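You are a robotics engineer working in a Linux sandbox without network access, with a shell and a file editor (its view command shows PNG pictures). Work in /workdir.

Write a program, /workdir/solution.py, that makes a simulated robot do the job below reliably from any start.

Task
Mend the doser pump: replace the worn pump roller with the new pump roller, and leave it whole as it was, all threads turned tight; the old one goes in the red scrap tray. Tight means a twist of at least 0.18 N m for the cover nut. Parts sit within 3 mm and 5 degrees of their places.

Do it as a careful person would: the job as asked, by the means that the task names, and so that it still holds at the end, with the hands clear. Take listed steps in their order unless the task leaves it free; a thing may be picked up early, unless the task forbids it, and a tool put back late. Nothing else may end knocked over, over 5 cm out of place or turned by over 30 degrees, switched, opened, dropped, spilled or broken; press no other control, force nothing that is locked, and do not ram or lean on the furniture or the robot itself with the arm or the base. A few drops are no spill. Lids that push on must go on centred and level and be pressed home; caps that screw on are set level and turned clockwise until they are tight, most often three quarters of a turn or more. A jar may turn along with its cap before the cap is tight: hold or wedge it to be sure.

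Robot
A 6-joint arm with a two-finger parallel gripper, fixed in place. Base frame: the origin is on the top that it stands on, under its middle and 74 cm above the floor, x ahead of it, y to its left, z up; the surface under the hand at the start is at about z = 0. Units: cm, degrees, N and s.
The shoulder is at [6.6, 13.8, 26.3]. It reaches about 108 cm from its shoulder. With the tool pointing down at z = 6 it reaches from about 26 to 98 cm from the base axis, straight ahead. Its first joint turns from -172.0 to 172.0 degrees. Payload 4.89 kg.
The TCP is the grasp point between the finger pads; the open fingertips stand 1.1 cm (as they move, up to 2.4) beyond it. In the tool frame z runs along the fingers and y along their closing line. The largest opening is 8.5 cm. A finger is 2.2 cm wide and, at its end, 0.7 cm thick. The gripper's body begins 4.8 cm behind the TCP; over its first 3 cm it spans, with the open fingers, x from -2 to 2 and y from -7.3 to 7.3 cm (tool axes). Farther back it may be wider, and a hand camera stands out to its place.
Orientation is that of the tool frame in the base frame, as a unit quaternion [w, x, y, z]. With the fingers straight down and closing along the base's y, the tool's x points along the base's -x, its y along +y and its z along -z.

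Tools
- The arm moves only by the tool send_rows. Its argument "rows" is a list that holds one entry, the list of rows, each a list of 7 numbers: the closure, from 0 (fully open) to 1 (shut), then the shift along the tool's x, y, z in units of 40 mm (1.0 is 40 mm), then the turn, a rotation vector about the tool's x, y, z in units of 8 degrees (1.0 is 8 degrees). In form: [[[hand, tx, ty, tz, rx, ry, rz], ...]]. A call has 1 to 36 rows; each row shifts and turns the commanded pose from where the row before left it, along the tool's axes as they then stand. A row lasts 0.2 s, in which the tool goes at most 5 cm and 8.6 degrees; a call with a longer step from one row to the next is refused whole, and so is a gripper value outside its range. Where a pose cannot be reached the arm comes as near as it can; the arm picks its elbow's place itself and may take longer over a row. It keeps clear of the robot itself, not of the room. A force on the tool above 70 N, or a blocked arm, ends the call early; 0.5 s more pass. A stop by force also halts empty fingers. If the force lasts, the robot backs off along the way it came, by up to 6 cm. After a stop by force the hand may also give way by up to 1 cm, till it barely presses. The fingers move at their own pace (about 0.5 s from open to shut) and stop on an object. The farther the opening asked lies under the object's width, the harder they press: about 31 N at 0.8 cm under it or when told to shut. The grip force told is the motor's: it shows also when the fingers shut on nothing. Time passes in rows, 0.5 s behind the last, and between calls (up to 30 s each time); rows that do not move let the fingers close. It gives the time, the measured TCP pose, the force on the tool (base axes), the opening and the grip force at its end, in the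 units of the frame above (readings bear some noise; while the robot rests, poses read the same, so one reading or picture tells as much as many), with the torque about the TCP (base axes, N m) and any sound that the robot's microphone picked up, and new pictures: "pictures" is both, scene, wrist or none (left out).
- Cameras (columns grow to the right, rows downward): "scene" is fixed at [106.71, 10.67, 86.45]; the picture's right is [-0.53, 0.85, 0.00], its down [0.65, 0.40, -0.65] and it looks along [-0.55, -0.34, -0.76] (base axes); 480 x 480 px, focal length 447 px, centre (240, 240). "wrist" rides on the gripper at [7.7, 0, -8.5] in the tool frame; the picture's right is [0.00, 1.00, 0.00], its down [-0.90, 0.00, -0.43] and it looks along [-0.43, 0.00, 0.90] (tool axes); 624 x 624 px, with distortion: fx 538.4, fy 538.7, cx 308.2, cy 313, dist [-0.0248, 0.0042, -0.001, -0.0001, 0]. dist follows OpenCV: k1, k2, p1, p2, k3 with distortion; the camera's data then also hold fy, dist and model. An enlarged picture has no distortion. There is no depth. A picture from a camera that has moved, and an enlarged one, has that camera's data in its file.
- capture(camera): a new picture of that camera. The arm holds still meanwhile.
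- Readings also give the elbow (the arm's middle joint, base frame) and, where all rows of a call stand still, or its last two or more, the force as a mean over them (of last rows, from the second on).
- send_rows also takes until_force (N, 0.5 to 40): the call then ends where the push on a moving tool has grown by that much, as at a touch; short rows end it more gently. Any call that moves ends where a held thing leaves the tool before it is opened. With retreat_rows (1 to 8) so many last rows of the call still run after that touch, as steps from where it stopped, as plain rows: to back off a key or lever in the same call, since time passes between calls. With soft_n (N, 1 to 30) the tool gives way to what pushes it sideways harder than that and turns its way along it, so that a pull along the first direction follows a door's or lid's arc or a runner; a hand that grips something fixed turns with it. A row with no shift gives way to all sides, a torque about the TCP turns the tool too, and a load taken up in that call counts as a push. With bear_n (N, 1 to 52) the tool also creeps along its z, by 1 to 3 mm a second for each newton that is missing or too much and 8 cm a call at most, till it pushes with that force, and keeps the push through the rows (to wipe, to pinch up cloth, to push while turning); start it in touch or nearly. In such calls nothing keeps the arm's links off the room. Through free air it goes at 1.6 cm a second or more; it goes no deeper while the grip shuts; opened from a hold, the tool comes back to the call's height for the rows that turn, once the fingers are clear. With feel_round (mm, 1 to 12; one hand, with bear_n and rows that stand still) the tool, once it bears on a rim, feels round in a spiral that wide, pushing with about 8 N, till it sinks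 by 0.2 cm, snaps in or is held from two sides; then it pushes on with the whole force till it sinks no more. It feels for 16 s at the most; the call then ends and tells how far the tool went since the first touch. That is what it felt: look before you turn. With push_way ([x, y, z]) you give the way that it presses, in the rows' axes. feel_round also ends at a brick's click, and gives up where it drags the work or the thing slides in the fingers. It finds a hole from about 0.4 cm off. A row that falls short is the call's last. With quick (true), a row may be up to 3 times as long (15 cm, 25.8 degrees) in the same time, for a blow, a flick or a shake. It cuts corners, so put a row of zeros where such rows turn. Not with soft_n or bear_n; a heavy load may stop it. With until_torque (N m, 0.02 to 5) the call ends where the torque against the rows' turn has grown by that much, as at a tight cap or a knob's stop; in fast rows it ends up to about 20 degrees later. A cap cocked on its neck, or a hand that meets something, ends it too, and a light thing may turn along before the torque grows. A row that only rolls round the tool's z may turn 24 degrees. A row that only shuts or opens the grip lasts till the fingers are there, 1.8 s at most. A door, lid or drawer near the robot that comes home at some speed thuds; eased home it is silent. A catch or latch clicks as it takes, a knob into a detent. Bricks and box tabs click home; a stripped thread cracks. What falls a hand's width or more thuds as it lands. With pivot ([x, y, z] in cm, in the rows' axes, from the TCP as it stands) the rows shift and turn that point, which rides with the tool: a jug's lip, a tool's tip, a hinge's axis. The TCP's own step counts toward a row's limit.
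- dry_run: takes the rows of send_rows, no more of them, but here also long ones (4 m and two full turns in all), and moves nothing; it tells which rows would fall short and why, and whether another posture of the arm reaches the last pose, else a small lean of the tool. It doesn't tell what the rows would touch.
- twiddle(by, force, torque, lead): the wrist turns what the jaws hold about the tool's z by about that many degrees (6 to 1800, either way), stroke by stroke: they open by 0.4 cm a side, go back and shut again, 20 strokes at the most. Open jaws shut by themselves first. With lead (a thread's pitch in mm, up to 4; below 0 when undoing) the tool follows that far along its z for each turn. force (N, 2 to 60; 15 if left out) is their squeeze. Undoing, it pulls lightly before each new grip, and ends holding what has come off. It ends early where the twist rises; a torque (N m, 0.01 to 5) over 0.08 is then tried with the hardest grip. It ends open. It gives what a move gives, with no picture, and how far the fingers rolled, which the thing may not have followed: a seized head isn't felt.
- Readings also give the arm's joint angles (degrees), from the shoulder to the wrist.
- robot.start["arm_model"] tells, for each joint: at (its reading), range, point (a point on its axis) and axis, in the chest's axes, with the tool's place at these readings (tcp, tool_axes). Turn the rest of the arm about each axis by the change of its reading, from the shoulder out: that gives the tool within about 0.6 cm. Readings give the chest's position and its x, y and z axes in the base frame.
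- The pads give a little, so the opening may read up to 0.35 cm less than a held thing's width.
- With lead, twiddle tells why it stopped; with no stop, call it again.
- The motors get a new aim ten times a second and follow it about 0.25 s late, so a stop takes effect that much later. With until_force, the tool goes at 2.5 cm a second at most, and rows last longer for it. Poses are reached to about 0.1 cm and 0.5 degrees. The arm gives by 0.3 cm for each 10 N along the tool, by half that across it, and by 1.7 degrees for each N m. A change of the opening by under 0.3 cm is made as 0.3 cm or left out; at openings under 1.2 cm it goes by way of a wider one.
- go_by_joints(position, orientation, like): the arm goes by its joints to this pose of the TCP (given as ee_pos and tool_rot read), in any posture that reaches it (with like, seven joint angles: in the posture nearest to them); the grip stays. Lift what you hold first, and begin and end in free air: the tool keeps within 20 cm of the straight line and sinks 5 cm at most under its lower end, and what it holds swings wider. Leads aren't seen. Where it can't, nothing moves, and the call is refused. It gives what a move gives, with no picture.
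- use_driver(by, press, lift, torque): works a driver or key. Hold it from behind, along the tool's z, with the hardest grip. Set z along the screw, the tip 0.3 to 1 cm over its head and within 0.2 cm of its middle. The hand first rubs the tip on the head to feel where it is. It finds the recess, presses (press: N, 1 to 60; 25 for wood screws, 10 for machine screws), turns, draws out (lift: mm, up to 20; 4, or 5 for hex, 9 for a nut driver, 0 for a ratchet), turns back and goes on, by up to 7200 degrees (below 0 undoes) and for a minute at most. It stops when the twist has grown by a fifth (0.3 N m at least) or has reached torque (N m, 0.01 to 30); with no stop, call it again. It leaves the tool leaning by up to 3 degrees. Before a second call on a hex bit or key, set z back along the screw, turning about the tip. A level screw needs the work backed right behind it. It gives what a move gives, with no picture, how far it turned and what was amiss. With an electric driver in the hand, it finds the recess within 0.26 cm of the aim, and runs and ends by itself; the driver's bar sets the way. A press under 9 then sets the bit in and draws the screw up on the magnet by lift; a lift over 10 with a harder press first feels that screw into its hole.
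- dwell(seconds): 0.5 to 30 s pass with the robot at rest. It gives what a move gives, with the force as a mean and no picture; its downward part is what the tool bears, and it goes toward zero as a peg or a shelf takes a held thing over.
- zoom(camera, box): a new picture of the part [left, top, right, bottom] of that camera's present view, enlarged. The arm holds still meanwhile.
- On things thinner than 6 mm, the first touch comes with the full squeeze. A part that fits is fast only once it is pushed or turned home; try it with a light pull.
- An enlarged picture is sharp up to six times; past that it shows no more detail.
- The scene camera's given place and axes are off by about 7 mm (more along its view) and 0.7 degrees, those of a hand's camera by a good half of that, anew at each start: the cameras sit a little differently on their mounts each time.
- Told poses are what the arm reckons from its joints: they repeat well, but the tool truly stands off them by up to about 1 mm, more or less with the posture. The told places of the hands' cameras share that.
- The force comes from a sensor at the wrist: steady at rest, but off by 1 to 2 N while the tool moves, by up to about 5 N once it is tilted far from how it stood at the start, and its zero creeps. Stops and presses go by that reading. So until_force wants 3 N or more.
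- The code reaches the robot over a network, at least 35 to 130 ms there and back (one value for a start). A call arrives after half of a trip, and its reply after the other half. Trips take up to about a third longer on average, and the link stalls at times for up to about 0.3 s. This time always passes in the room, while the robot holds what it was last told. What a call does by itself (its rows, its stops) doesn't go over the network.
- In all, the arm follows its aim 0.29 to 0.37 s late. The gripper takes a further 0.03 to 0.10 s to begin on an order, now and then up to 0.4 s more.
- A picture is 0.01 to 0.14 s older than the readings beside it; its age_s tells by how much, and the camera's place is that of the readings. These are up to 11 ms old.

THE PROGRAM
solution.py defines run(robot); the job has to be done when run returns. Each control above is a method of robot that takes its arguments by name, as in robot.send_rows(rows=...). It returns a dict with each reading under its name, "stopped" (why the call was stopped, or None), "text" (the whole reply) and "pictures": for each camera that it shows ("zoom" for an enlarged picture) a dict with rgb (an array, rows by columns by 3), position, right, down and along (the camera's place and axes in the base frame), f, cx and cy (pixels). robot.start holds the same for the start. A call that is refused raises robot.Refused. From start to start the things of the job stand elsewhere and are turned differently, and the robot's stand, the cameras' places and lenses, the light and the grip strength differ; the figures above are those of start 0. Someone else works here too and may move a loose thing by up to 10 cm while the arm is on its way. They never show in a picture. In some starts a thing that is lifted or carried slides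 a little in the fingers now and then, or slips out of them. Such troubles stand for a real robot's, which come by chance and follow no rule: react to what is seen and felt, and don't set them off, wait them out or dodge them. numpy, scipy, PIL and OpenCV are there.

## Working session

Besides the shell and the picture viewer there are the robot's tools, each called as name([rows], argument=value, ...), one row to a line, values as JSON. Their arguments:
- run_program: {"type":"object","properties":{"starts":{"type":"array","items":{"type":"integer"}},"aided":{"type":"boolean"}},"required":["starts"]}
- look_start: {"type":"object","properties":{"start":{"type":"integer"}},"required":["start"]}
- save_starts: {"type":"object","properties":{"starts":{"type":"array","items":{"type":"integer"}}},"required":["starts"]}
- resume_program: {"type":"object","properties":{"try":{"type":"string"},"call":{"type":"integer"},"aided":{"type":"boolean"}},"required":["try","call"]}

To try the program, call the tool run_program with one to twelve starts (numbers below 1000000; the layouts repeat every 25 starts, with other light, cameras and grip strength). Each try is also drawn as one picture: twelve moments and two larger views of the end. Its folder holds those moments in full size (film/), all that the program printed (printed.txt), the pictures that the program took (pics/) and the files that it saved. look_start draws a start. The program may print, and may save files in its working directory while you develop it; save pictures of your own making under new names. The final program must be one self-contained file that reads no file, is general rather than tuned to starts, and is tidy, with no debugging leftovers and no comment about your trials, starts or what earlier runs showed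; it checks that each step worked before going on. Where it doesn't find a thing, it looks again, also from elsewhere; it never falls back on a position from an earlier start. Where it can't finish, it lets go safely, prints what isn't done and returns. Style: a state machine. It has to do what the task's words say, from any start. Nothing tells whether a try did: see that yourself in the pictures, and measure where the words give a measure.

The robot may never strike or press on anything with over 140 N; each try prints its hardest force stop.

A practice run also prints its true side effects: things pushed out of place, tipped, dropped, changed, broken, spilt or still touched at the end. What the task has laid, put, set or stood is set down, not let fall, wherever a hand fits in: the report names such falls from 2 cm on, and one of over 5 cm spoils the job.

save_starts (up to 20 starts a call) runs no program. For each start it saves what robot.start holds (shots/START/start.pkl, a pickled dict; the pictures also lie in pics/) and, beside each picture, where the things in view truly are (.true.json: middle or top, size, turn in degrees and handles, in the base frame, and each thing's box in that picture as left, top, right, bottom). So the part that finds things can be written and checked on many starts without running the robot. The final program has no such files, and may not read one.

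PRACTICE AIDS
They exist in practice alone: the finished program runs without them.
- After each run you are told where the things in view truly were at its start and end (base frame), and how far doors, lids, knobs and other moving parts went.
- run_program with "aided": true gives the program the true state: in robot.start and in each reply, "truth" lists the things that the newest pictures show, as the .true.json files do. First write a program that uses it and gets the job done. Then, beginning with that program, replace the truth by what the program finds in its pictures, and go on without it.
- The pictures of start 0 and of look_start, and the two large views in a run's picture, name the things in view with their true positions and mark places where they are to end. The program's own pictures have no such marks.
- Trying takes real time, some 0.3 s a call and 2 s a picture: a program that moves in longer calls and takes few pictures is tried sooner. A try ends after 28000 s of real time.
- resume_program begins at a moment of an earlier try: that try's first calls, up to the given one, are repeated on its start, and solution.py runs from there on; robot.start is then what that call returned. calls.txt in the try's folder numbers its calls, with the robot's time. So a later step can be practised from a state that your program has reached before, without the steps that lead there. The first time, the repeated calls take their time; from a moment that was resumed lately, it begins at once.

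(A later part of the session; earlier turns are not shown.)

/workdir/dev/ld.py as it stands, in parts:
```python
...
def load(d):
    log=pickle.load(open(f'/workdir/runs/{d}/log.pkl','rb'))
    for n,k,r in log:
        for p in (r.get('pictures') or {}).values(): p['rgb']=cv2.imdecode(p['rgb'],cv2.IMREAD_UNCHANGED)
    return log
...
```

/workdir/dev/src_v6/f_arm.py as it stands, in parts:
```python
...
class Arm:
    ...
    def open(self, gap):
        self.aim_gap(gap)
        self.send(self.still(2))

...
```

View /workdir/runs/026_start15/film.png

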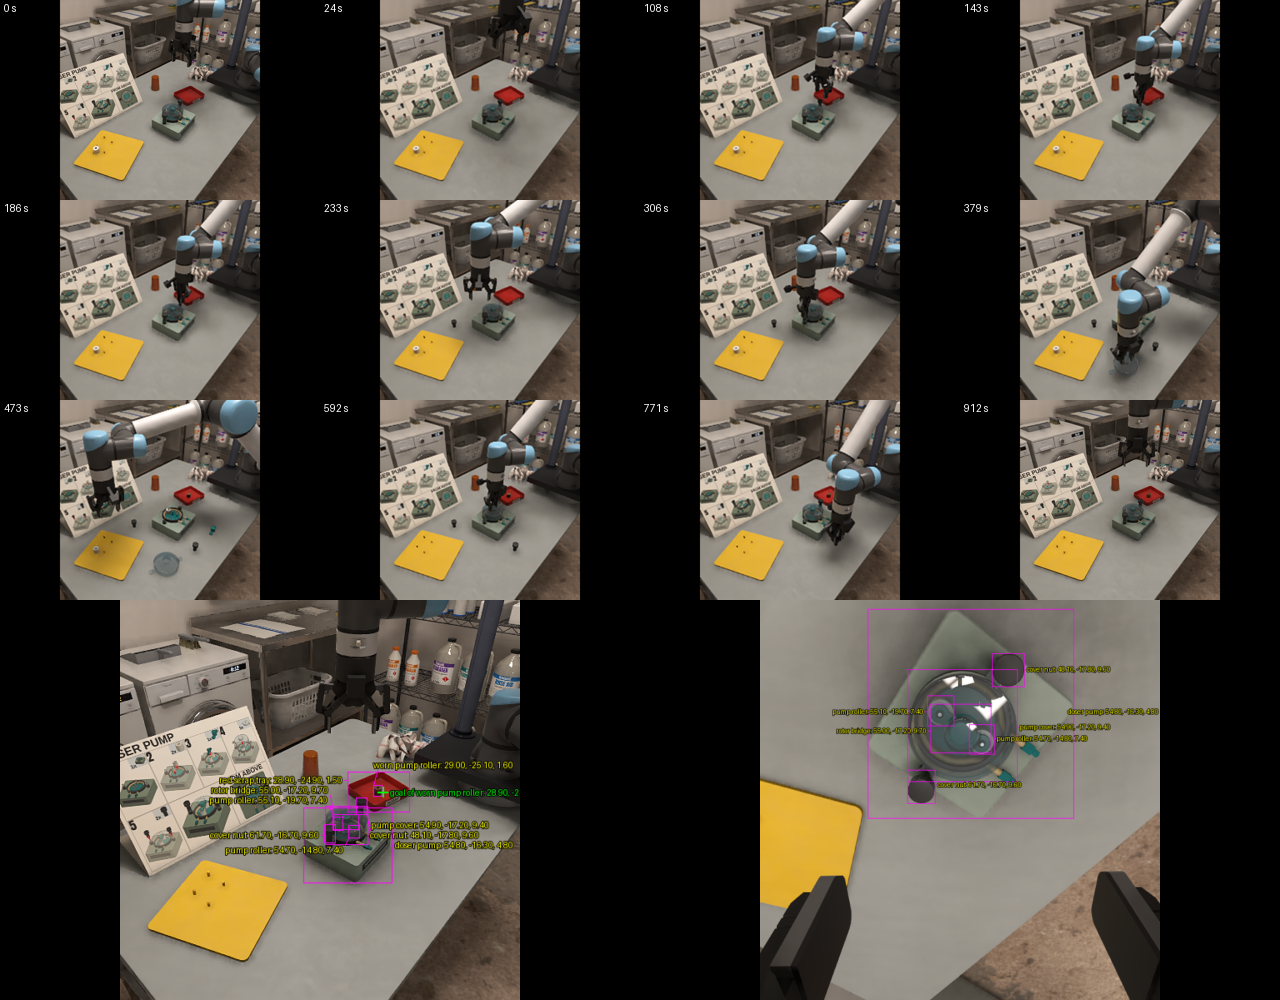

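```bash
cd /workdir; for s in 12 13 14 15 16 17; do echo == $s; grep -n -i "twiddle" runs/026_start$s/calls.txt | cut -c1-260; cat runs/026_start$s/printed.txt; done; head -5 runs/026_start12/calls.txt | cut -c1-300
```

```text
== 12
346:346 723.1 s twiddle
411:411 879.1 s twiddle
The pump is mended.
== 13
354:354 758.2 s twiddle
419:419 913.0 s twiddle
The pump is mended.
== 14
358:358 802.7 s twiddle
422:422 959.6 s twiddle
The pump is mended.
== 15
339:339 749.7 s twiddle
403:403 898.2 s twiddle
The pump is mended.
== 16
325:325 714.9 s twiddle
389:389 866.9 s twiddle
The pump is mended.
== 17
321:321 687.5 s twiddle
385:385 833.1 s twiddle
The pump is mended.
1 1.7 s send_rows
2 1.8 s capture
3 8.1 s send_rows
4 8.2 s capture
5 12.3 s send_rows
```

run_program(starts=[18,19,20,21,22,23,24], aided=false)

```text
start 18: the program ran to its end; ended at 875 s after 417 calls; force stops 0; side effects: none; picture: runs/027_start18/film.png
truly, at the start (base frame, cm): doser pump middle [49.0, -8.9, 4.8], turned -90.0 degrees; pump roller middle [28.6, -14.6, 1.2], turned 138.0 degrees; pump roller middle [52.5, -8.9, 7.4], turned -90.0 degrees; rotor bridge middle [50.0, -8.9, 9.7], turned -90.0 degrees; pump cover middle [50.0, -8.9, 9.4], turned -90.0 degrees; cover nut middle [50.0, -2.1, 9.6], turned -90.0 degrees; cover nut middle [50.0, -15.7, 9.6], turned -90.0 degrees; worn pump roller middle [47.5, -8.9, 7.4], turned -90.0 degrees; doser scrap tray top [64.1, -34.5, 0.4], turned -31.0 degrees; doser pump leaflet middle [55.7, 19.8, 13.3], turned -43.0 degrees; amber cup middle [75.3, -8.8, 4.6], turned 131.0 degrees
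truly, at the end (base frame, cm): doser pump middle [48.8, -8.8, 4.8], turned -90.0 degrees; pump roller middle [47.3, -8.8, 7.4], turned 113.0 degrees; pump roller middle [52.3, -8.8, 7.4], turned -90.0 degrees; rotor bridge middle [49.8, -8.8, 9.7], turned -90.0 degrees; pump cover middle [49.9, -8.8, 9.4], turned -90.0 degrees; cover nut middle [49.8, -2.0, 9.6], turned -165.0 degrees; cover nut middle [49.8, -15.6, 9.6], turned 42.0 degrees; worn pump roller middle [63.8, -34.6, 1.6], turned 165.0 degrees; doser scrap tray top [64.1, -34.5, 0.4], turned -31.0 degrees; doser pump leaflet middle [55.7, 19.8, 13.3], turned -43.0 degrees; amber cup middle [75.3, -8.8, 4.6], turned 131.0 degrees; red scrap tray middle [64.1, -34.5, 1.5], turned -31.0 degrees
The pump is mended.

start 19: the program ran to its end; ended at 960 s after 442 calls; force stops 0; side effects: none; picture: runs/027_start19/film.png
truly, at the start (base frame, cm): doser pump middle [59.4, -27.5, 4.8], turned -134.0 degrees; pump roller middle [77.5, -26.0, 2.0], turned 46.0 degrees; pump roller middle [61.9, -29.9, 7.4], turned -134.0 degrees; rotor bridge middle [60.1, -28.2, 9.7], turned -134.0 degrees; pump cover middle [60.1, -28.2, 9.4], turned -134.0 degrees; cover nut middle [64.9, -23.3, 9.6], turned -134.0 degrees; cover nut middle [55.4, -33.1, 9.6], turned -134.0 degrees; worn pump roller middle [58.3, -26.4, 7.4], turned -134.0 degrees; doser scrap tray top [29.8, -23.7, 0.4], turned -83.0 degrees; amber cup middle [35.5, -47.0, 4.6], turned -4.0 degrees; red scrap tray middle [29.8, -23.7, 1.5], turned -83.0 degrees
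truly, at the end (base frame, cm): doser pump middle [59.3, -27.5, 4.8], turned -134.0 degrees; pump roller middle [58.3, -26.4, 7.4], turned 40.0 degrees; pump roller middle [61.9, -29.9, 7.4], turned -134.0 degrees; rotor bridge middle [60.1, -28.2, 9.7], turned -134.0 degrees; pump cover middle [60.1, -28.2, 9.4], turned -134.0 degrees; cover nut middle [64.8, -23.3, 9.6], turned 89.0 degrees; cover nut middle [55.3, -33.0, 9.6], turned 121.0 degrees; worn pump roller middle [29.9, -23.4, 1.6], turned -45.0 degrees; doser scrap tray top [29.8, -23.7, 0.4], turned -83.0 degrees; doser pump leaflet middle [75.4, -50.7, 13.3], turned -179.0 degrees; amber cup middle [35.5, -47.0, 4.6], turned -4.0 degrees; yellow parts board middle [87.6, -24.9, 1.1], turned 166.0 degrees
The pump is mended.

start 20: the program ran to its end; ended at 1004 s after 468 calls; force stops 0; side effects: none; picture: runs/027_start20/film.png
truly, at the start (base frame, cm): doser pump middle [43.3, -2.9, 4.8], turned 10.0 degrees; pump roller middle [28.3, -10.0, 1.2], turned 39.0 degrees; rotor bridge middle [43.2, -1.9, 9.7], turned 10.0 degrees; pump cover middle [43.2, -1.9, 9.4], turned 10.0 degrees; cover nut middle [36.5, -3.1, 9.6], turned 10.0 degrees; cover nut middle [49.9, -0.8, 9.6], turned 10.0 degrees; worn pump roller middle [43.6, -4.4, 7.4], turned 10.0 degrees; doser scrap tray top [59.2, -27.9, 0.4], turned -45.0 degrees; doser pump leaflet middle [47.9, 28.2, 13.3], turned -44.0 degrees; amber cup middle [71.8, -5.3, 4.6], turned 131.0 degrees
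truly, at the end (base frame, cm): doser pump middle [43.2, -2.8, 4.8], turned 9.0 degrees; pump roller middle [43.4, -4.2, 7.4], turned 116.0 degrees; pump roller middle [42.7, 0.7, 7.4], turned 9.0 degrees; rotor bridge middle [43.1, -1.8, 9.7], turned 8.0 degrees; pump cover middle [43.1, -1.8, 9.4], turned 9.0 degrees; cover nut middle [36.3, -2.9, 9.6], turned -46.0 degrees; cover nut middle [49.8, -0.8, 9.6], turned 75.0 degrees; worn pump roller middle [59.2, -27.9, 1.6], turned 165.0 degrees; doser scrap tray top [59.2, -27.9, 0.4], turned -45.0 degrees; doser pump leaflet middle [47.9, 28.2, 13.3], turned -44.0 degrees; amber cup middle [71.8, -5.3, 4.6], turned 131.0 degrees; yellow parts board middle [20.1, 16.7, 1.1], turned -60.0 degrees
The pump is mended.

start 21: the program ran to its end; ended at 914 s after 421 calls; force stops 0; side effects: none; picture: runs/027_start21/film.png
truly, at the start (base frame, cm): doser pump middle [54.3, -21.8, 4.8], turned 152.0 degrees; pump roller middle [89.8, -34.0, 2.0], turned 157.0 degrees; pump roller middle [52.7, -24.9, 7.4], turned 152.0 degrees; rotor bridge middle [53.8, -22.7, 9.7], turned 152.0 degrees; pump cover middle [53.8, -22.7, 9.4], turned 152.0 degrees; cover nut middle [59.9, -25.9, 9.6], turned 152.0 degrees; cover nut middle [47.8, -19.6, 9.6], turned 152.0 degrees; worn pump roller middle [55.0, -20.5, 7.4], turned 152.0 degrees; doser scrap tray top [28.9, -26.8, 0.4], turned 77.0 degrees; amber cup middle [35.5, -47.0, 4.6], turned -4.0 degrees; red scrap tray middle [28.9, -26.8, 1.5], turned 77.0 degrees; glass cloth middle [-0.1, -34.0, 2.4], its own corners [[8.4, -28.8, 1.3], [4.0, -41.6, 0.1], [-2.1, -34.6, 5.8], [-8.5, -20.9, 0.2]], 25% lying open
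truly, at the end (base frame, cm): doser pump middle [54.3, -21.8, 4.8], turned 152.0 degrees; pump roller middle [55.0, -20.4, 7.4], turned 114.0 degrees; pump roller middle [52.6, -24.9, 7.4], turned 152.0 degrees; rotor bridge middle [53.8, -22.7, 9.7], turned 152.0 degrees; pump cover middle [53.8, -22.7, 9.4], turned 152.0 degrees; cover nut middle [59.8, -25.9, 9.6], turned 105.0 degrees; cover nut middle [47.8, -19.5, 9.6], turned 162.0 degrees; worn pump roller middle [28.9, -27.0, 1.6], turned -46.0 degrees; doser scrap tray top [28.9, -26.8, 0.4], turned 77.0 degrees; red scrap tray middle [28.9, -26.8, 1.5], turned 77.0 degrees; amber cup middle [35.5, -47.0, 4.6], turned -4.0 degrees; doser pump leaflet middle [73.8, -53.4, 13.3], turned -178.0 degrees
The pump is mended.

start 22: the program ran to its end; ended at 1038 s after 477 calls; force stops 0; side effects: none; picture: runs/027_start22/film.png
truly, at the start (base frame, cm): doser pump middle [59.2, -17.2, 4.8], turned -164.0 degrees; pump roller middle [77.3, -34.4, 2.0], turned -94.0 degrees; pump roller middle [60.2, -20.6, 7.4], turned -164.0 degrees; rotor bridge middle [59.5, -18.2, 9.7], turned -164.0 degrees; pump cover middle [59.5, -18.2, 9.4], turned -164.0 degrees; cover nut middle [66.0, -16.3, 9.6], turned -164.0 degrees; cover nut middle [53.0, -20.1, 9.6], turned -164.0 degrees; worn pump roller middle [58.8, -15.8, 7.4], turned -164.0 degrees; doser scrap tray top [30.2, -22.8, 0.4], turned 160.0 degrees; amber cup middle [35.5, -47.0, 4.6], turned -4.0 degrees; red scrap tray middle [30.2, -22.8, 1.5], turned 160.0 degrees
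truly, at the end (base frame, cm): doser pump middle [59.1, -17.1, 4.8], turned -165.0 degrees; pump roller middle [58.6, -15.7, 7.4], turned -125.0 degrees; pump roller middle [60.0, -20.5, 7.4], turned -165.0 degrees; rotor bridge middle [59.3, -18.1, 9.7], turned 15.0 degrees; pump cover middle [59.3, -18.1, 9.4], turned -165.0 degrees; cover nut middle [65.9, -16.3, 9.6], turned -121.0 degrees; cover nut middle [52.8, -19.9, 9.6], turned -175.0 degrees; worn pump roller middle [30.1, -23.0, 1.6], turned -23.0 degrees; doser scrap tray top [30.2, -22.8, 0.4], turned 160.0 degrees; yellow parts board middle [86.8, -25.5, 1.1], turned 174.0 degrees; red scrap tray middle [30.2, -22.8, 1.5], turned 160.0 degrees
The pump is mended.

start 23: the program ran to its end; ended at 842 s after 394 calls; force stops 0; side effects: none; picture: runs/027_start23/film.png
truly, at the start (base frame, cm): doser pump middle [55.9, -14.2, 4.8], turned -154.0 degrees; pump roller middle [87.7, -34.0, 2.0], turned -80.0 degrees; pump roller middle [57.4, -17.3, 7.4], turned -154.0 degrees; rotor bridge middle [56.3, -15.1, 9.7], turned -154.0 degrees; pump cover middle [56.3, -15.1, 9.4], turned -154.0 degrees; cover nut middle [62.4, -12.0, 9.6], turned -154.0 degrees; cover nut middle [50.2, -18.1, 9.6], turned -154.0 degrees; worn pump roller middle [55.2, -12.8, 7.4], turned -154.0 degrees; doser scrap tray top [30.6, -22.6, 0.4], turned 153.0 degrees; doser pump leaflet middle [76.3, -53.7, 13.3], turned -175.0 degrees; amber cup middle [35.5, -47.0, 4.6], turned -4.0 degrees; red scrap tray middle [30.6, -22.6, 1.5], turned 153.0 degrees
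truly, at the end (base frame, cm): doser pump middle [55.7, -14.0, 4.8], turned -154.0 degrees; pump roller middle [55.1, -12.7, 7.4], turned -143.0 degrees; pump roller middle [57.3, -17.2, 7.4], turned -154.0 degrees; rotor bridge middle [56.2, -14.9, 9.7], turned -154.0 degrees; pump cover middle [56.2, -14.9, 9.4], turned -154.0 degrees; cover nut middle [62.3, -11.9, 9.6], turned -165.0 degrees; cover nut middle [50.1, -17.9, 9.6], turned -79.0 degrees; worn pump roller middle [30.7, -22.8, 1.6], turned -32.0 degrees; doser scrap tray top [30.6, -22.6, 0.4], turned 153.0 degrees; red scrap tray middle [30.6, -22.6, 1.5], turned 153.0 degrees
The pump is mended.

start 24: the program ran to its end; ended at 842 s after 396 calls; force stops 0; side effects: none; picture: runs/027_start24/film.png
truly, at the start (base frame, cm): doser pump middle [46.3, -11.3, 4.8], turned -36.0 degrees; pump roller middle [37.9, 1.4, 1.2], turned -135.0 degrees; pump roller middle [48.4, -8.5, 7.4], turned -36.0 degrees; rotor bridge middle [46.9, -10.5, 9.7], turned -36.0 degrees; pump cover middle [46.9, -10.5, 9.4], turned -36.0 degrees; cover nut middle [41.4, -6.5, 9.6], turned -36.0 degrees; cover nut middle [52.4, -14.5, 9.6], turned -36.0 degrees; worn pump roller middle [45.5, -12.5, 7.4], turned -36.0 degrees; doser scrap tray top [57.3, -28.4, 0.4], turned -53.0 degrees; red scrap tray middle [57.3, -28.4, 1.5], turned -53.0 degrees; amber cup middle [71.8, -5.3, 4.6], turned 131.0 degrees
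truly, at the end (base frame, cm): doser pump middle [46.3, -11.3, 4.8], turned -37.0 degrees; pump roller middle [45.4, -12.5, 7.4], turned 120.0 degrees; pump roller middle [48.4, -8.5, 7.4], turned -37.0 degrees; rotor bridge middle [46.9, -10.5, 9.7], turned -36.0 degrees; pump cover middle [46.9, -10.5, 9.4], turned -37.0 degrees; cover nut middle [41.4, -6.5, 9.6], turned -83.0 degrees; cover nut middle [52.3, -14.6, 9.6], turned 24.0 degrees; worn pump roller middle [57.2, -28.4, 1.6], turned 166.0 degrees; doser scrap tray top [57.3, -28.4, 0.4], turned -53.0 degrees; amber cup middle [71.8, -5.3, 4.6], turned 131.0 degrees; red scrap tray middle [57.3, -28.4, 1.5], turned -53.0 degrees
The pump is mended.
```

View /workdir/runs/027_start22/film.png

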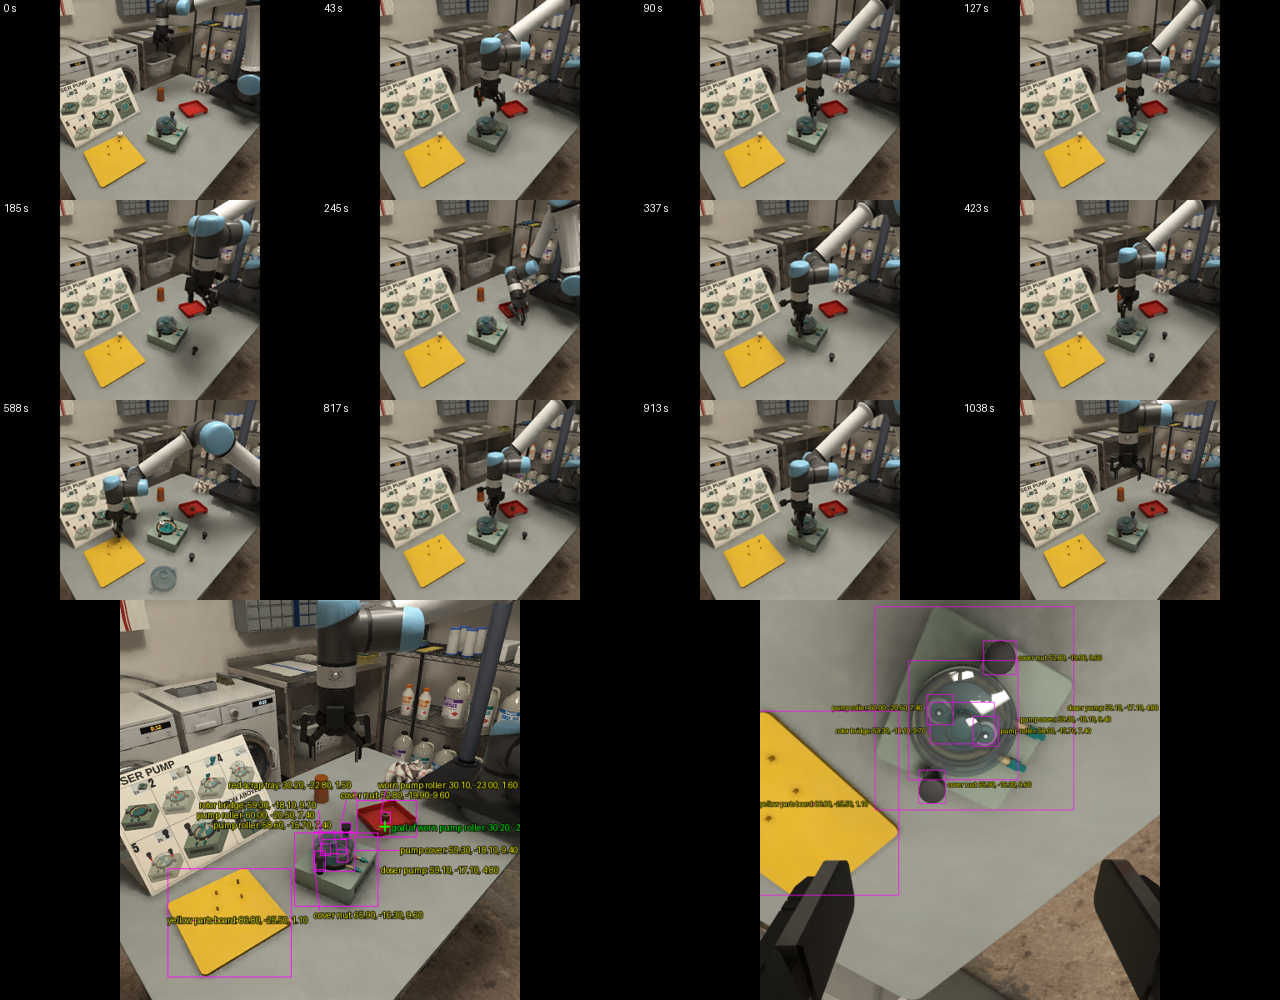

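```bash
cd /workdir; ls runs/027_start22/pics | wc -l; ls runs/027_start22/pics | head -8; cat runs/027_start22/pics/$(ls runs/027_start22/pics | grep json | sed -n 30p); echo; awk '{printf "%s:%s:%s ", $1,$2,substr($4,1,3)}' runs/027_start22/calls.txt; echo; cat dev/show.py
```

```text
184
000_scene.json
000_scene.png
000_wrist.json
000_wrist.png
002_scene.json
002_scene.png
005_wrist.json
005_wrist.png
{"position": [50.29, -10.24, 22.59], "right": [-0.8652, -0.5015, 0.0055], "down": [-0.4503, 0.7818, 0.4313], "along": [-0.2206, 0.3706, -0.9021], "f": 538.4, "cx": 308.2, "cy": 313.0, "fy": 538.7, "dist": [-0.0248, 0.0042, -0.001, -0.0001, 0], "model": "radial", "age_s": 0.109}
1:1.7:sen 2:1.8:cap 3:7.5:sen 4:7.7:cap 5:12.0:sen 6:12.1:cap 7:15.6:sen 8:15.8:cap 9:20.1:sen 10:20.2:cap 11:23.7:sen 12:23.9:cap 13:28.2:sen 14:28.3:cap 15:34.1:sen 16:34.2:cap 17:38.3:sen 18:38.4:cap 19:43.0:sen 20:43.1:cap 21:47.6:sen 22:47.7:cap 23:71.8:sen 24:74.7:sen 25:74.8:cap 26:76.2:sen 27:79.0:sen 28:80.3:sen 29:84.0:sen 30:85.7:sen 31:89.7:sen 32:91.0:sen 33:92.3:sen 34:96.0:sen 35:97.3:sen 36:101.2:sen 37:102.5:sen 38:103.8:sen 39:108.4:sen 40:110.6:sen 41:114.5:sen 42:115.8:sen 43:117.1:sen 44:120.8:sen 45:122.1:sen 46:126.0:sen 47:127.4:sen 48:128.7:sen 49:132.4:sen 50:133.7:sen 51:137.6:sen 52:138.9:sen 53:140.2:sen 54:144.0:sen 55:145.4:sen 56:146.7:sen 57:150.6:sen 58:151.9:sen 59:153.2:sen 60:157.0:sen 61:158.3:sen 62:159.6:sen 63:163.5:sen 64:164.8:sen 65:166.1:sen 66:169.8:sen 67:171.8:sen 68:174.3:sen 69:177.3:sen 70:180.6:sen 71:180.7:cap 72:182.7:sen 73:182.8:cap 74:184.7:sen 75:184.8:cap 76:186.8:sen 77:186.9:cap 78:188.8:sen 79:188.9:cap 80:206.5:sen 81:206.6:cap 82:209.1:sen 83:209.2:cap 84:209.5:dry 85:213.4:sen 86:213.5:cap 87:214.9:sen 88:217.6:sen 89:218.9:sen 90:221.4:sen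 91:221.9:dry 92:228.6:sen 93:229.9:sen 94:232.2:sen 95:234.4:sen 96:235.7:sen 97:237.8:sen 98:239.1:sen 99:240.4:sen 100:244.8:sen 101:246.1:sen 102:247.6:sen 103:249.8:sen 104:251.2:sen 105:252.9:sen 106:255.4:sen 107:257.9:sen 108:258.0:cap 109:260.6:sen 110:260.7:cap 111:260.9:dry 112:264.6:sen 113:264.8:cap 114:266.1:sen 115:268.8:sen 116:270.1:sen 117:272.7:sen 118:276.9:sen 119:277.0:cap 120:279.1:sen 121:279.2:cap 122:280.8:sen 123:283.1:sen 124:285.8:sen 125:287.3:sen 126:288.8:sen 127:290.1:sen 128:290.2:cap 129:298.2:sen 130:301.1:sen 131:301.2:cap 132:302.6:sen 133:305.3:sen 134:306.7:sen 135:310.4:sen 136:312.2:sen 137:316.1:sen 138:317.4:sen 139:318.7:sen 140:322.4:sen 141:323.7:sen 142:327.6:sen 143:328.9:sen 144:330.3:sen 145:334.8:sen 146:337.0:sen 147:340.9:sen 148:342.2:sen 149:343.5:sen 150:347.3:sen 151:348.6:sen 152:352.6:sen 153:353.9:sen 154:355.2:sen 155:359.0:sen 156:360.3:sen 157:364.2:sen 158:365.5:sen 159:366.8:sen 160:371.4:sen 161:372.9:sen 162:375.1:sen 163:379.0:sen 164:380.3:sen 165:381.6:sen 166:385.3:sen 167:386.9:sen 168:388.2:sen 169:392.1:sen 170:393.4:sen 171:394.7:sen 172:398.4:sen 173:400.4:sen 174:402.9:sen 175:406.4:sen 176:406.5:cap 177:408.9:sen 178:409.0:cap 179:410.6:sen 180:412.7:sen 181:415.0:sen 182:416.3:sen 183:417.8:sen 184:419.2:sen 185:419.3:cap 186:423.2:sen 187:423.4:cap 188:424.8:sen 189:427.5:sen 190:428.8:sen 191:431.3:sen 192:435.0:sen 193:435.1:cap 194:437.5:sen 195:437.6:cap 196:439.7:sen 197:442.0:sen 198:444.4:sen 199:445.8:sen 200:447.3:sen 201:448.6:sen 202:448.7:cap 203:452.9:sen 204:453.0:cap 205:454.4:sen 206:457.1:sen 207:458.4:sen 208:460.9:sen 209:466.2:sen 210:472.1:sen 211:472.3:cap 212:474.2:sen 213:474.3:cap 214:476.2:sen 215:476.4:cap 216:478.3:sen 217:478.4:cap 218:480.3:sen 219:480.4:cap 220:492.6:sen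 221:492.7:cap 222:495.2:sen 223:495.3:cap 224:495.5:dry 225:500.2:sen 226:500.4:cap 227:501.7:sen 228:504.4:sen 229:505.8:sen 230:508.3:sen 231:511.9:sen 232:512.0:cap 233:514.1:sen 234:514.3:cap 235:516.2:sen 236:518.5:sen 237:521.0:sen 238:522.3:sen 239:523.8:sen 240:525.1:sen 241:525.2:cap 242:529.8:sen 243:529.9:cap 244:532.4:sen 245:532.5:cap 246:535.8:sen 247:535.9:cap 248:537.3:sen 249:540.0:sen 250:541.3:sen 251:543.8:sen 252:549.4:sen 253:549.5:cap 254:551.8:sen 255:551.9:cap 256:554.2:sen 257:554.4:cap 258:557.6:sen 259:557.7:cap 260:560.0:sen 261:560.1:cap 262:561.7:sen 263:564.0:sen 264:566.6:sen 265:568.0:sen 266:569.5:sen 267:570.8:sen 268:570.9:cap 269:576.0:sen 270:576.2:cap 271:578.7:sen 272:578.8:cap 273:579.1:dry 274:583.4:sen 275:583.5:cap 276:584.9:sen 277:587.6:sen 278:588.9:sen 279:591.4:sen 280:595.4:sen 281:595.5:cap 282:597.6:sen 283:597.7:cap 284:599.3:sen 285:606.8:sen 286:608.1:sen 287:609.6:sen 288:610.9:sen 289:611.0:cap 290:614.6:sen 291:614.7:cap 292:617.2:sen 293:617.4:cap 294:617.6:dry 295:625.5:sen 296:626.6:sen 297:626.7:cap 298:631.5:sen 299:631.6:cap 300:634.1:sen 301:634.2:cap 302:637.0:dry 303:644.9:sen 304:646.0:sen 305:646.1:cap 306:647.5:sen 307:650.2:sen 308:651.5:sen 309:654.0:sen 310:662.0:sen 311:665.3:sen 312:665.4:cap 313:667.5:sen 314:667.6:cap 315:669.4:sen 316:673.2:sen 317:674.5:sen 318:676.0:sen 319:677.3:sen 320:677.5:cap 321:681.4:sen 322:681.5:cap 323:684.1:sen 324:684.2:cap 325:684.4:dry 326:691.7:sen 327:691.8:cap 328:693.2:sen 329:695.9:sen 330:697.2:sen 331:699.7:sen 332:703.6:sen 333:703.8:cap 334:706.1:sen 335:706.2:cap 336:708.3:sen 337:713.5:sen 338:714.9:sen 339:716.4:sen 340:717.7:sen 341:717.8:cap 342:721.2:sen 343:721.3:cap 344:723.9:sen 345:724.0:cap 346:724.3:dry 347:727.8:sen 348:727.9:cap 349:729.3:sen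 350:732.0:sen 351:733.3:sen 352:735.8:sen 353:743.7:sen 354:745.0:sen 355:745.2:cap 356:747.5:sen 357:747.6:cap 358:749.2:sen 359:752.4:sen 360:753.7:sen 361:755.0:sen 362:756.3:sen 363:757.6:sen 364:761.4:sen 365:763.1:sen 366:767.0:sen 367:768.3:sen 368:769.6:sen 369:773.7:sen 370:775.1:sen 371:779.0:sen 372:780.3:sen 373:781.6:sen 374:785.3:sen 375:786.6:sen 376:790.5:sen 377:791.9:sen 378:793.2:sen 379:796.9:sen 380:798.2:sen 381:802.1:sen 382:803.4:sen 383:804.7:sen 384:809.2:sen 385:810.6:sen 386:814.5:sen 387:815.8:sen 388:817.1:sen 389:823.9:sen 390:826.0:sen 391:829.9:sen 392:831.3:sen 393:832.6:sen 394:838.9:sen 395:840.2:sen 396:844.1:sen 397:845.4:sen 398:846.7:sen 399:848.7:sen 400:850.0:sen 401:853.5:sen 402:867.3:twi 403:868.4:sen 404:870.0:sen 405:871.3:sen 406:871.4:cap 407:875.4:sen 408:875.5:cap 409:878.0:sen 410:878.2:cap 411:878.5:dry 412:882.2:sen 413:882.3:cap 414:883.6:sen 415:886.4:sen 416:887.7:sen 417:890.2:sen 418:896.9:sen 419:897.0:cap 420:899.2:sen 421:899.3:cap 422:900.9:sen 423:903.3:sen 424:906.4:sen 425:907.8:sen 426:909.1:sen 427:910.4:sen 428:911.7:sen 429:913.0:sen 430:917.1:sen 431:918.9:sen 432:922.8:sen 433:924.1:sen 434:925.4:sen 435:930.3:sen 436:931.6:sen 437:935.5:sen 438:936.9:sen 439:938.2:sen 440:942.3:sen 441:943.6:sen 442:947.5:sen 443:948.8:sen 444:950.1:sen 445:954.6:sen 446:956.0:sen 447:959.9:sen 448:961.2:sen 449:962.5:sen 450:966.6:sen 451:967.9:sen 452:971.8:sen 453:973.1:sen 454:974.5:sen 455:980.4:sen 456:981.7:sen 457:985.6:sen 458:986.9:sen 459:988.2:sen 460:995.4:sen 461:997.5:sen 462:1001.5:sen 463:1002.8:sen 464:1004.1:sen 465:1006.0:sen 466:1007.3:sen 467:1010.8:sen 468:1024.6:twi 469:1025.7:sen 470:1027.2:sen 471:1028.5:sen 472:1028.7:cap 473:1032.1:sen 474:1032.2:cap 475:1034.7:sen 476:1034.8:cap 477:1037.5:sen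 
# show.py run from to [size]: pictures between calls, and a list of the calls
import sys; exec(open('/workdir/dev/v.py').read())
def calls(log,a,b,names=None):
    for i in range(a,min(b+1,len(log))):
        n,k,r=log[i]
        o={x:y for x,y in k.items() if x!='rows'}
        s=f"{i} {n} {len(k['rows'][0]) if 'rows' in k else ''} {o or ''} "
        if 'ee_pos' in r: s+=f"t={r['time']} {r['ee_pos']} yaw {attitude(toolpose(r))[0]:.0f} F{r['contact_force']} M{r['moment']} gap {r['finger_gap']} "
        if r.get('stopped'): s+=r['stopped'][:70]
        if r.get('sound'): s+=' SOUND '+str(r['sound'])
        if names and r.get('truth'): s+=' '.join(f"{t['name']}{t['centre']}y{t['yaw']}t{t['tilt']}" for t in r['truth'] if t['name'] in names)
        print(s)
if __name__=='__main__':
    log=load(sys.argv[1]); a,b=int(sys.argv[2]),int(sys.argv[3]); calls(log,a,b,sys.argv[4:])
    ims=[p['pic']['rgb'] for p in pics(log,('wrist','scene','zoom')) if a<=p['i']<=b]
    if ims: mont(ims,min(len(ims),4),440)
```

```bash
cd /workdir && cat > dev/pm.py <<'P'
# pm.py rundir from to [size]: montage of the program's pictures (picture numbers)
import sys,glob,cv2,numpy as np
d,a,b=sys.argv[1],int(sys.argv[2]),int(sys.argv[3]); size=int(sys.argv[4]) if len(sys.argv)>4 else 312
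fs=[f for f in sorted(glob.glob(f'runs/{d}/pics/*_wrist.png')) if a<=int(f.split('/')[-1][:3])<=b]
ims=[]
for f in fs:
    im=cv2.resize(cv2.imread(f),(size,size),interpolation=cv2.INTER_AREA)
    cv2.putText(im,f.split('/')[-1][:3],(4,18),0,0.6,(0,255,255),2); ims.append(im)
n=min(len(ims),1560//size)
while len(ims)%n: ims.append(np.zeros_like(ims[0]))
cv2.imwrite('m.png',np.vstack([np.hstack(ims[i:i+n]) for i in range(0,len(ims),n)])); print(len(fs))
P
ls runs/027_start22/pics | grep png | tr '\n' ' '; python dev/pm.py 027_start22 203 245
```

```text
000_scene.png 000_wrist.png 002_scene.png 005_wrist.png 007_wrist.png 010_wrist.png 012_wrist.png 015_wrist.png 017_wrist.png 020_wrist.png 022_wrist.png 025_wrist.png 027_wrist.png 031_wrist.png 091_wrist.png 093_wrist.png 096_wrist.png 098_wrist.png 100_wrist.png 103_wrist.png 105_wrist.png 108_wrist.png 134_wrist.png 136_wrist.png 139_wrist.png 146_wrist.png 148_wrist.png 156_wrist.png 159_wrist.png 210_wrist.png 212_wrist.png 219_wrist.png 222_wrist.png 228_wrist.png 230_wrist.png 238_wrist.png 240_wrist.png 248_wrist.png 250_wrist.png 252_wrist.png 254_wrist.png 256_wrist.png 258_wrist.png 260_wrist.png 264_wrist.png 270_wrist.png 272_wrist.png 279_wrist.png 282_wrist.png 284_wrist.png 286_wrist.png 292_wrist.png 294_wrist.png 296_wrist.png 298_wrist.png 301_wrist.png 308_wrist.png 310_wrist.png 312_wrist.png 315_wrist.png 322_wrist.png 324_wrist.png 330_wrist.png 332_wrist.png 334_wrist.png 339_wrist.png 341_wrist.png 343_wrist.png 347_wrist.png 355_wrist.png 357_wrist.png 363_wrist.png 365_wrist.png 367_wrist.png 370_wrist.png 377_wrist.png 379_wrist.png 385_wrist.png 387_wrist.png 389_wrist.png 392_wrist.png 400_wrist.png 402_wrist.png 454_wrist.png 456_wrist.png 458_wrist.png 461_wrist.png 467_wrist.png 469_wrist.png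 523_wrist.png 525_wrist.png 527_wrist.png 8
```

View /workdir/m.png

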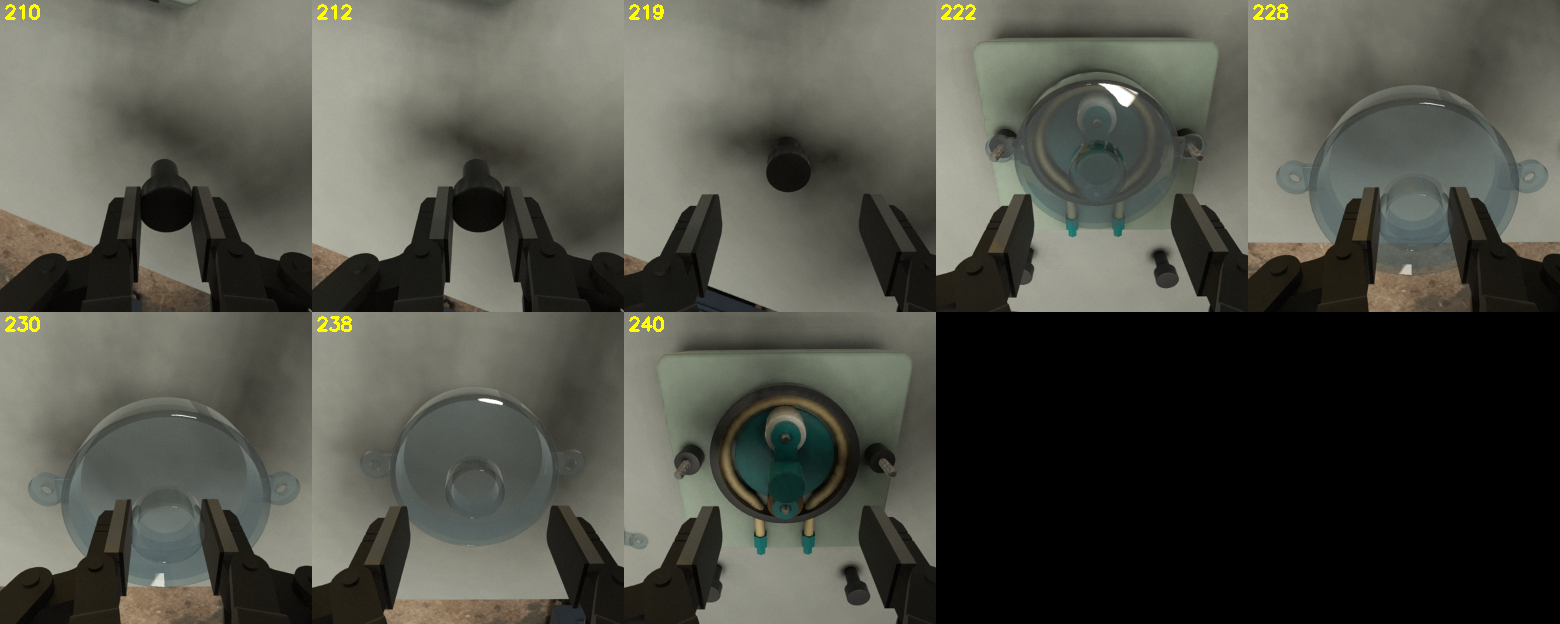

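```bash
cd /workdir && python dev/pm.py 027_start22 246 280 && cp m.png m1.png && python dev/pm.py 027_start22 335 364
```

```text
11
7
```

View /workdir/m1.png

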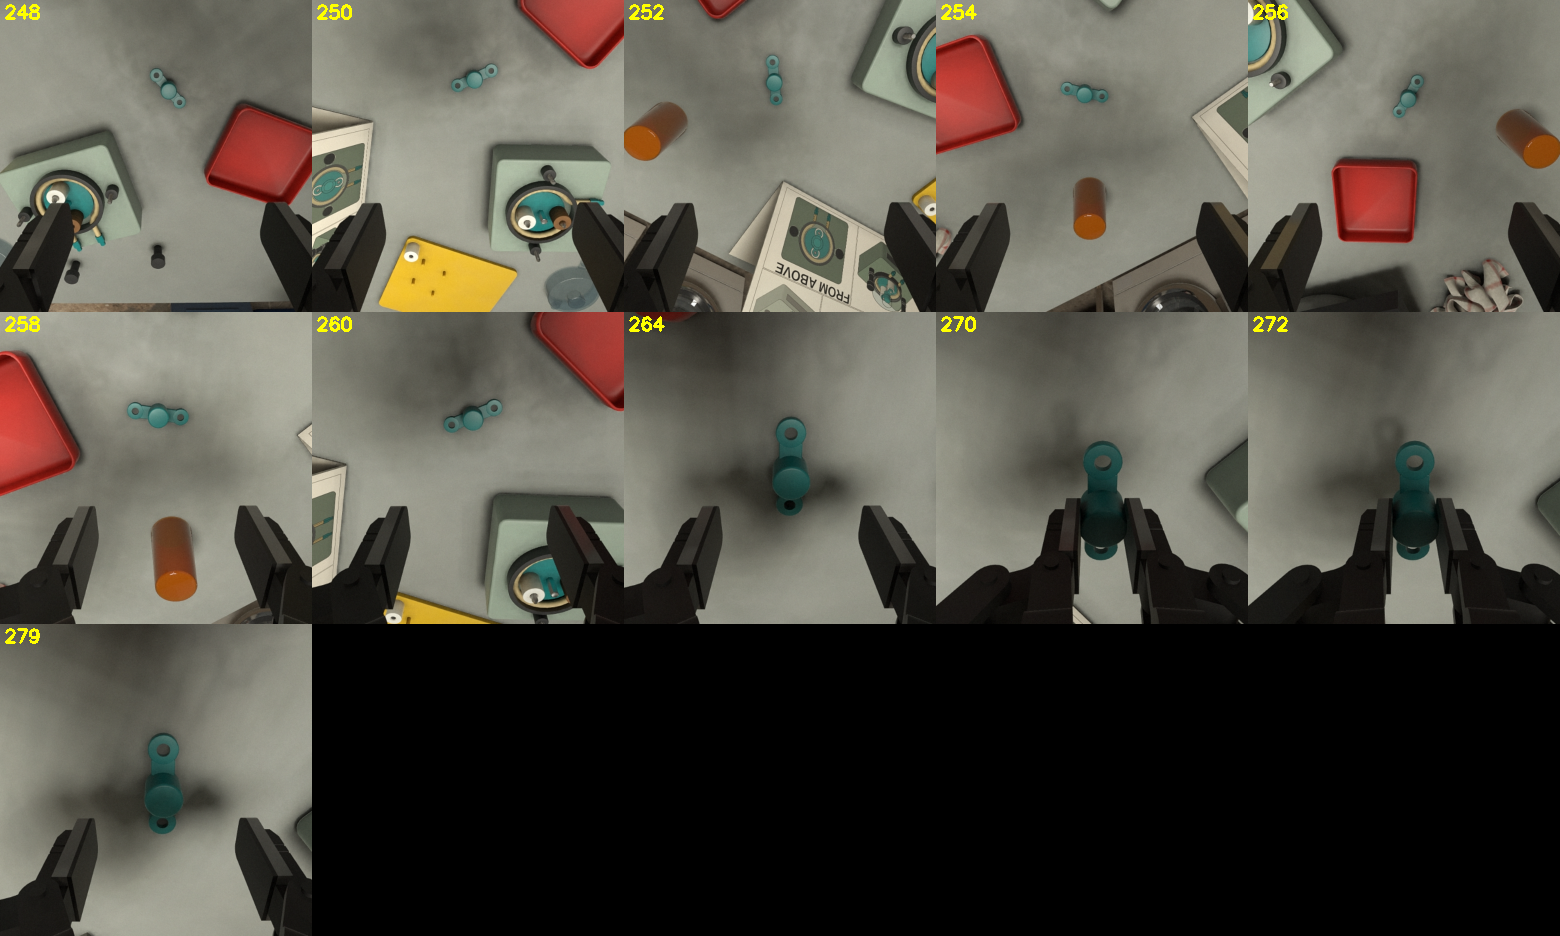

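View /workdir/m.png

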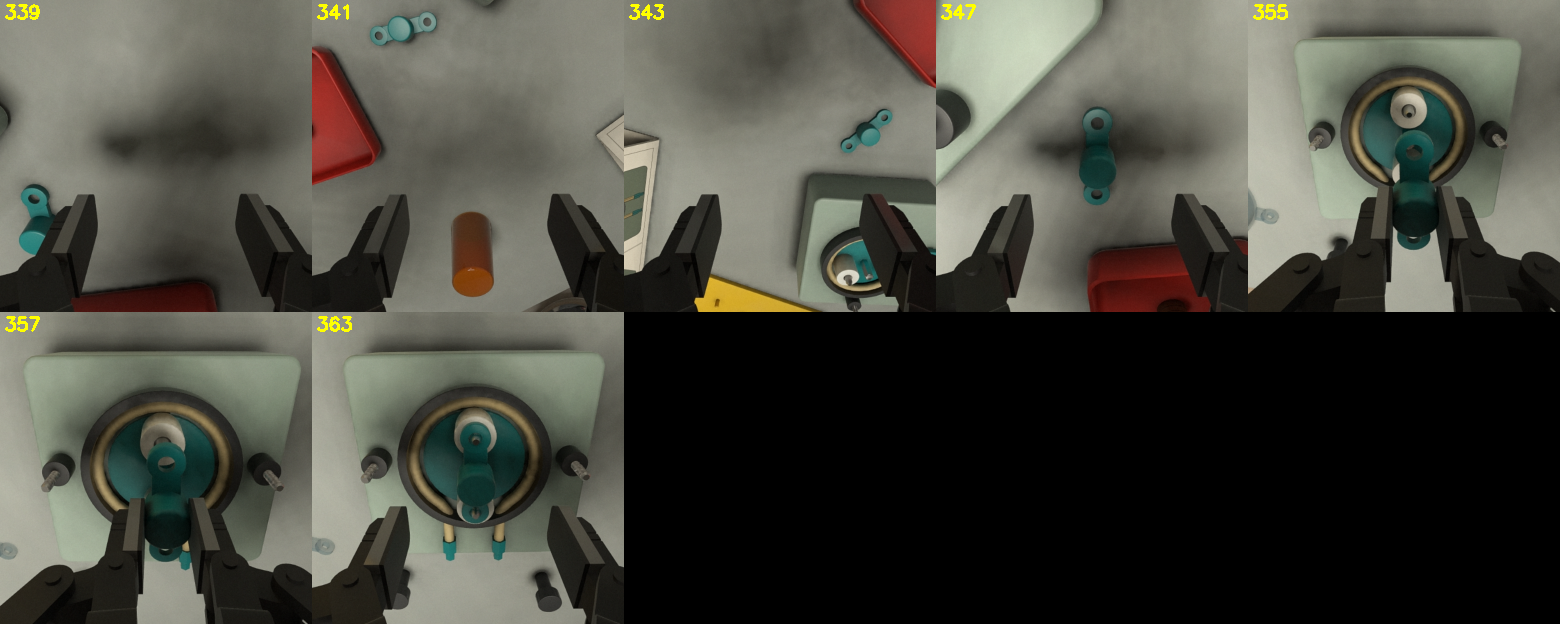

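```bash
cd /workdir && python - <<'P'
import json,math
for n in (240,248,264,270,279,339,347,355,363):
    j=json.load(open(f'runs/027_start22/pics/{n:03d}_wrist.json'))
    r=j['right']; print(n,j['position'],'hand yaw',round((math.degrees(math.atan2(r[1],r[0]))-90+180)%360-180))
P
cat dev/build.sh; cat dev/mkresume.py; grep -n "retry(" src/h_job.py | sed 's/.*retry(//' 
```

```text
240 [61.44, -25.83, 24.17] hand yaw 106
248 [46.29, -41.12, 38.49] hand yaw 90
264 [39.74, -27.64, 15.61] hand yaw -49
270 [39.73, -29.62, 20.47] hand yaw -30
279 [39.91, -29.7, 15.28] hand yaw -30
339 [53.0, -37.36, 15.61] hand yaw 150
347 [52.9, -26.98, 15.67] hand yaw 154
355 [61.52, -25.65, 26.58] hand yaw 106
363 [61.46, -25.54, 23.77] hand yaw 106
#!/bin/bash
cd /workdir; cat src/*.py dev/rec.py $1 > solution.py; python -m pyflakes solution.py 2>/dev/null; python -c "import ast;ast.parse(open('solution.py').read())"; wc -l solution.py
# mkresume.py RUN CALL NSTEPS: practice hook that restores what the program knew at that call, as after a slip
exec(open('/workdir/dev/v.py').read())
import re,zlib,base64
run,call,nsteps=sys.argv[1],int(sys.argv[2]),int(sys.argv[3])
tr=[l for l in open(f'/workdir/runs/{run}/trace.txt') if int(l.split()[0])<=call]; log=load(run)
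nums=lambda l:[float(x) for x in re.findall(r'-?\d+\.?\d*',l)]
v=nums([l for l in tr if re.match(r' *\d+ survey ',l)][-1]); c0=int(v[0]); pump=Pose(v[2:5],turn('z',v[5])); mount=np.r_[v[6:9],np.radians(v[9:12])]
ps=[p for p in pics(log,('wrist',)) if 0<p['i']<=c0][-10:-4]
cast=np.median([unit(table_grey(p['pic']['rgb'].astype(np.float32))) for p in ps],axis=0)
views=[View(p['pic'],toolpose(p['read']),p['read']['finger_gap'],mount,cast) for p in ps]
chart=Chart(views,pump); tray=search_tray(views,pump.pos,55)
for l in tr:
    if re.match(r' *\d+ pump ',l):
        n=nums(l)
        if n[-1]>0.44: pump=Pose(pump.pos+(n[1],n[2],0),turn('z',pump.yaw+n[3]))
step=[l for l in tr if ' STEP ' in l][-1].split('STEP ')[1].strip()
swap=any(re.match(r' *\d+ brown ',l) and nums(l)[2]>nums(l)[1] for l in tr)
seen={}
for n,k,r in log[:call+1]:
    if r.get('truth'):
        for t in r['truth']:
            if 'centre' in t and t['centre'][2]<3 and t['name'] in('cover nut','pump cover','rotor bridge','pump roller'): 
                key=t['name']
                if key=='cover nut': key+=str(tuple(np.round(np.array(t['centre'][:2])/3)))
                seen[key]=(t['centre'],t['yaw'])
state=dict(mount=mount,cast=cast,pump=(pump.pos,pump.rot),tray=tray,cells=chart.cells[0,0],things=chart.to_things.astype(np.float16),tall=chart.to_tall.astype(np.float16),step=step,swap=swap,seen=seen,n=nsteps)
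print(step,swap,seen)
open('/workdir/dev/xr.py','w').write(f'''
import zlib as _z, base64 as _b
_S=_pk.loads(_z.decompress(_b.b64decode({base64.b64encode(zlib.compress(pickle.dumps(state)))!r})))
def _restore(self):
    b=self.bench; self.mount,self.cast=_S['mount'],_S['cast']; b.tray=_S['tray']
    c=b.chart=Chart.__new__(Chart); c.cells=plane(_S['cells']+Chart.SPAN,Chart.SPAN,0); c.to_things=_S['things'].astype(float); c.to_tall=_S['tall'].astype(float)
    if _S['swap']: b.worn.seat,b.new.seat,b.sound.seat=b.sound.seat,b.sound.seat,b.worn.seat
    b.set_pump(Pose(*_S['pump']))
    while f'{{self.part.name}} {{self.goal}}'!=_S['step']:
        p,g=self.steps.pop(0); p.where=g
    nuts=[v for k,v in _S['seen'].items() if 'nut' in k][-2:]
    for p,k in ((b.nuts[0],0),(b.nuts[1],0),(b.cover,'pump cover'),(b.bridge,'rotor bridge'),(b.new,'pump roller')):
        if p.where=='loose' and (k in _S['seen'] or not k and nuts):
            m,y=_S['seen'][k] if k else nuts.pop(0); p.pose=Pose(np.array(m)-p.kind.height/2*UP,turn('z',y))
    if b.worn.where=='tray': b.worn.pose=Pose(b.tray)
    b.set_pump(b.pump); b.in_work=self.part; self.part.pose=self.part.pose or Pose()
    self.steps=self.steps[:_S['n']]
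    return self.slipped
Job.survey=_restore
''')
self, state, reason):
self.refind_pump, "was not in its place")
self.tell_rollers, "could not be told from the sound one")
self.search, "was not found")
self.approach, "is out of reach")
self.refind_pump, "was not in its place")
self.examine, "was not where it had been seen")
self.next_step, "could not be gripped")
self.examine, "could not be stood up")
state, "found no place to stand")
self.scrap, "could not be set in the tray")
self.refind_pump, "has no pump to go on")
self.carry, "hangs askew in the fingers")
self.set_aside if part.tries % 2 else self.seat, "does not go on")
self.carry, "cannot be held square")
self.unscrew, "does not tighten")
self.next_step, "does not stand where it was put")
self.search, "keeps slipping from the fingers")
```

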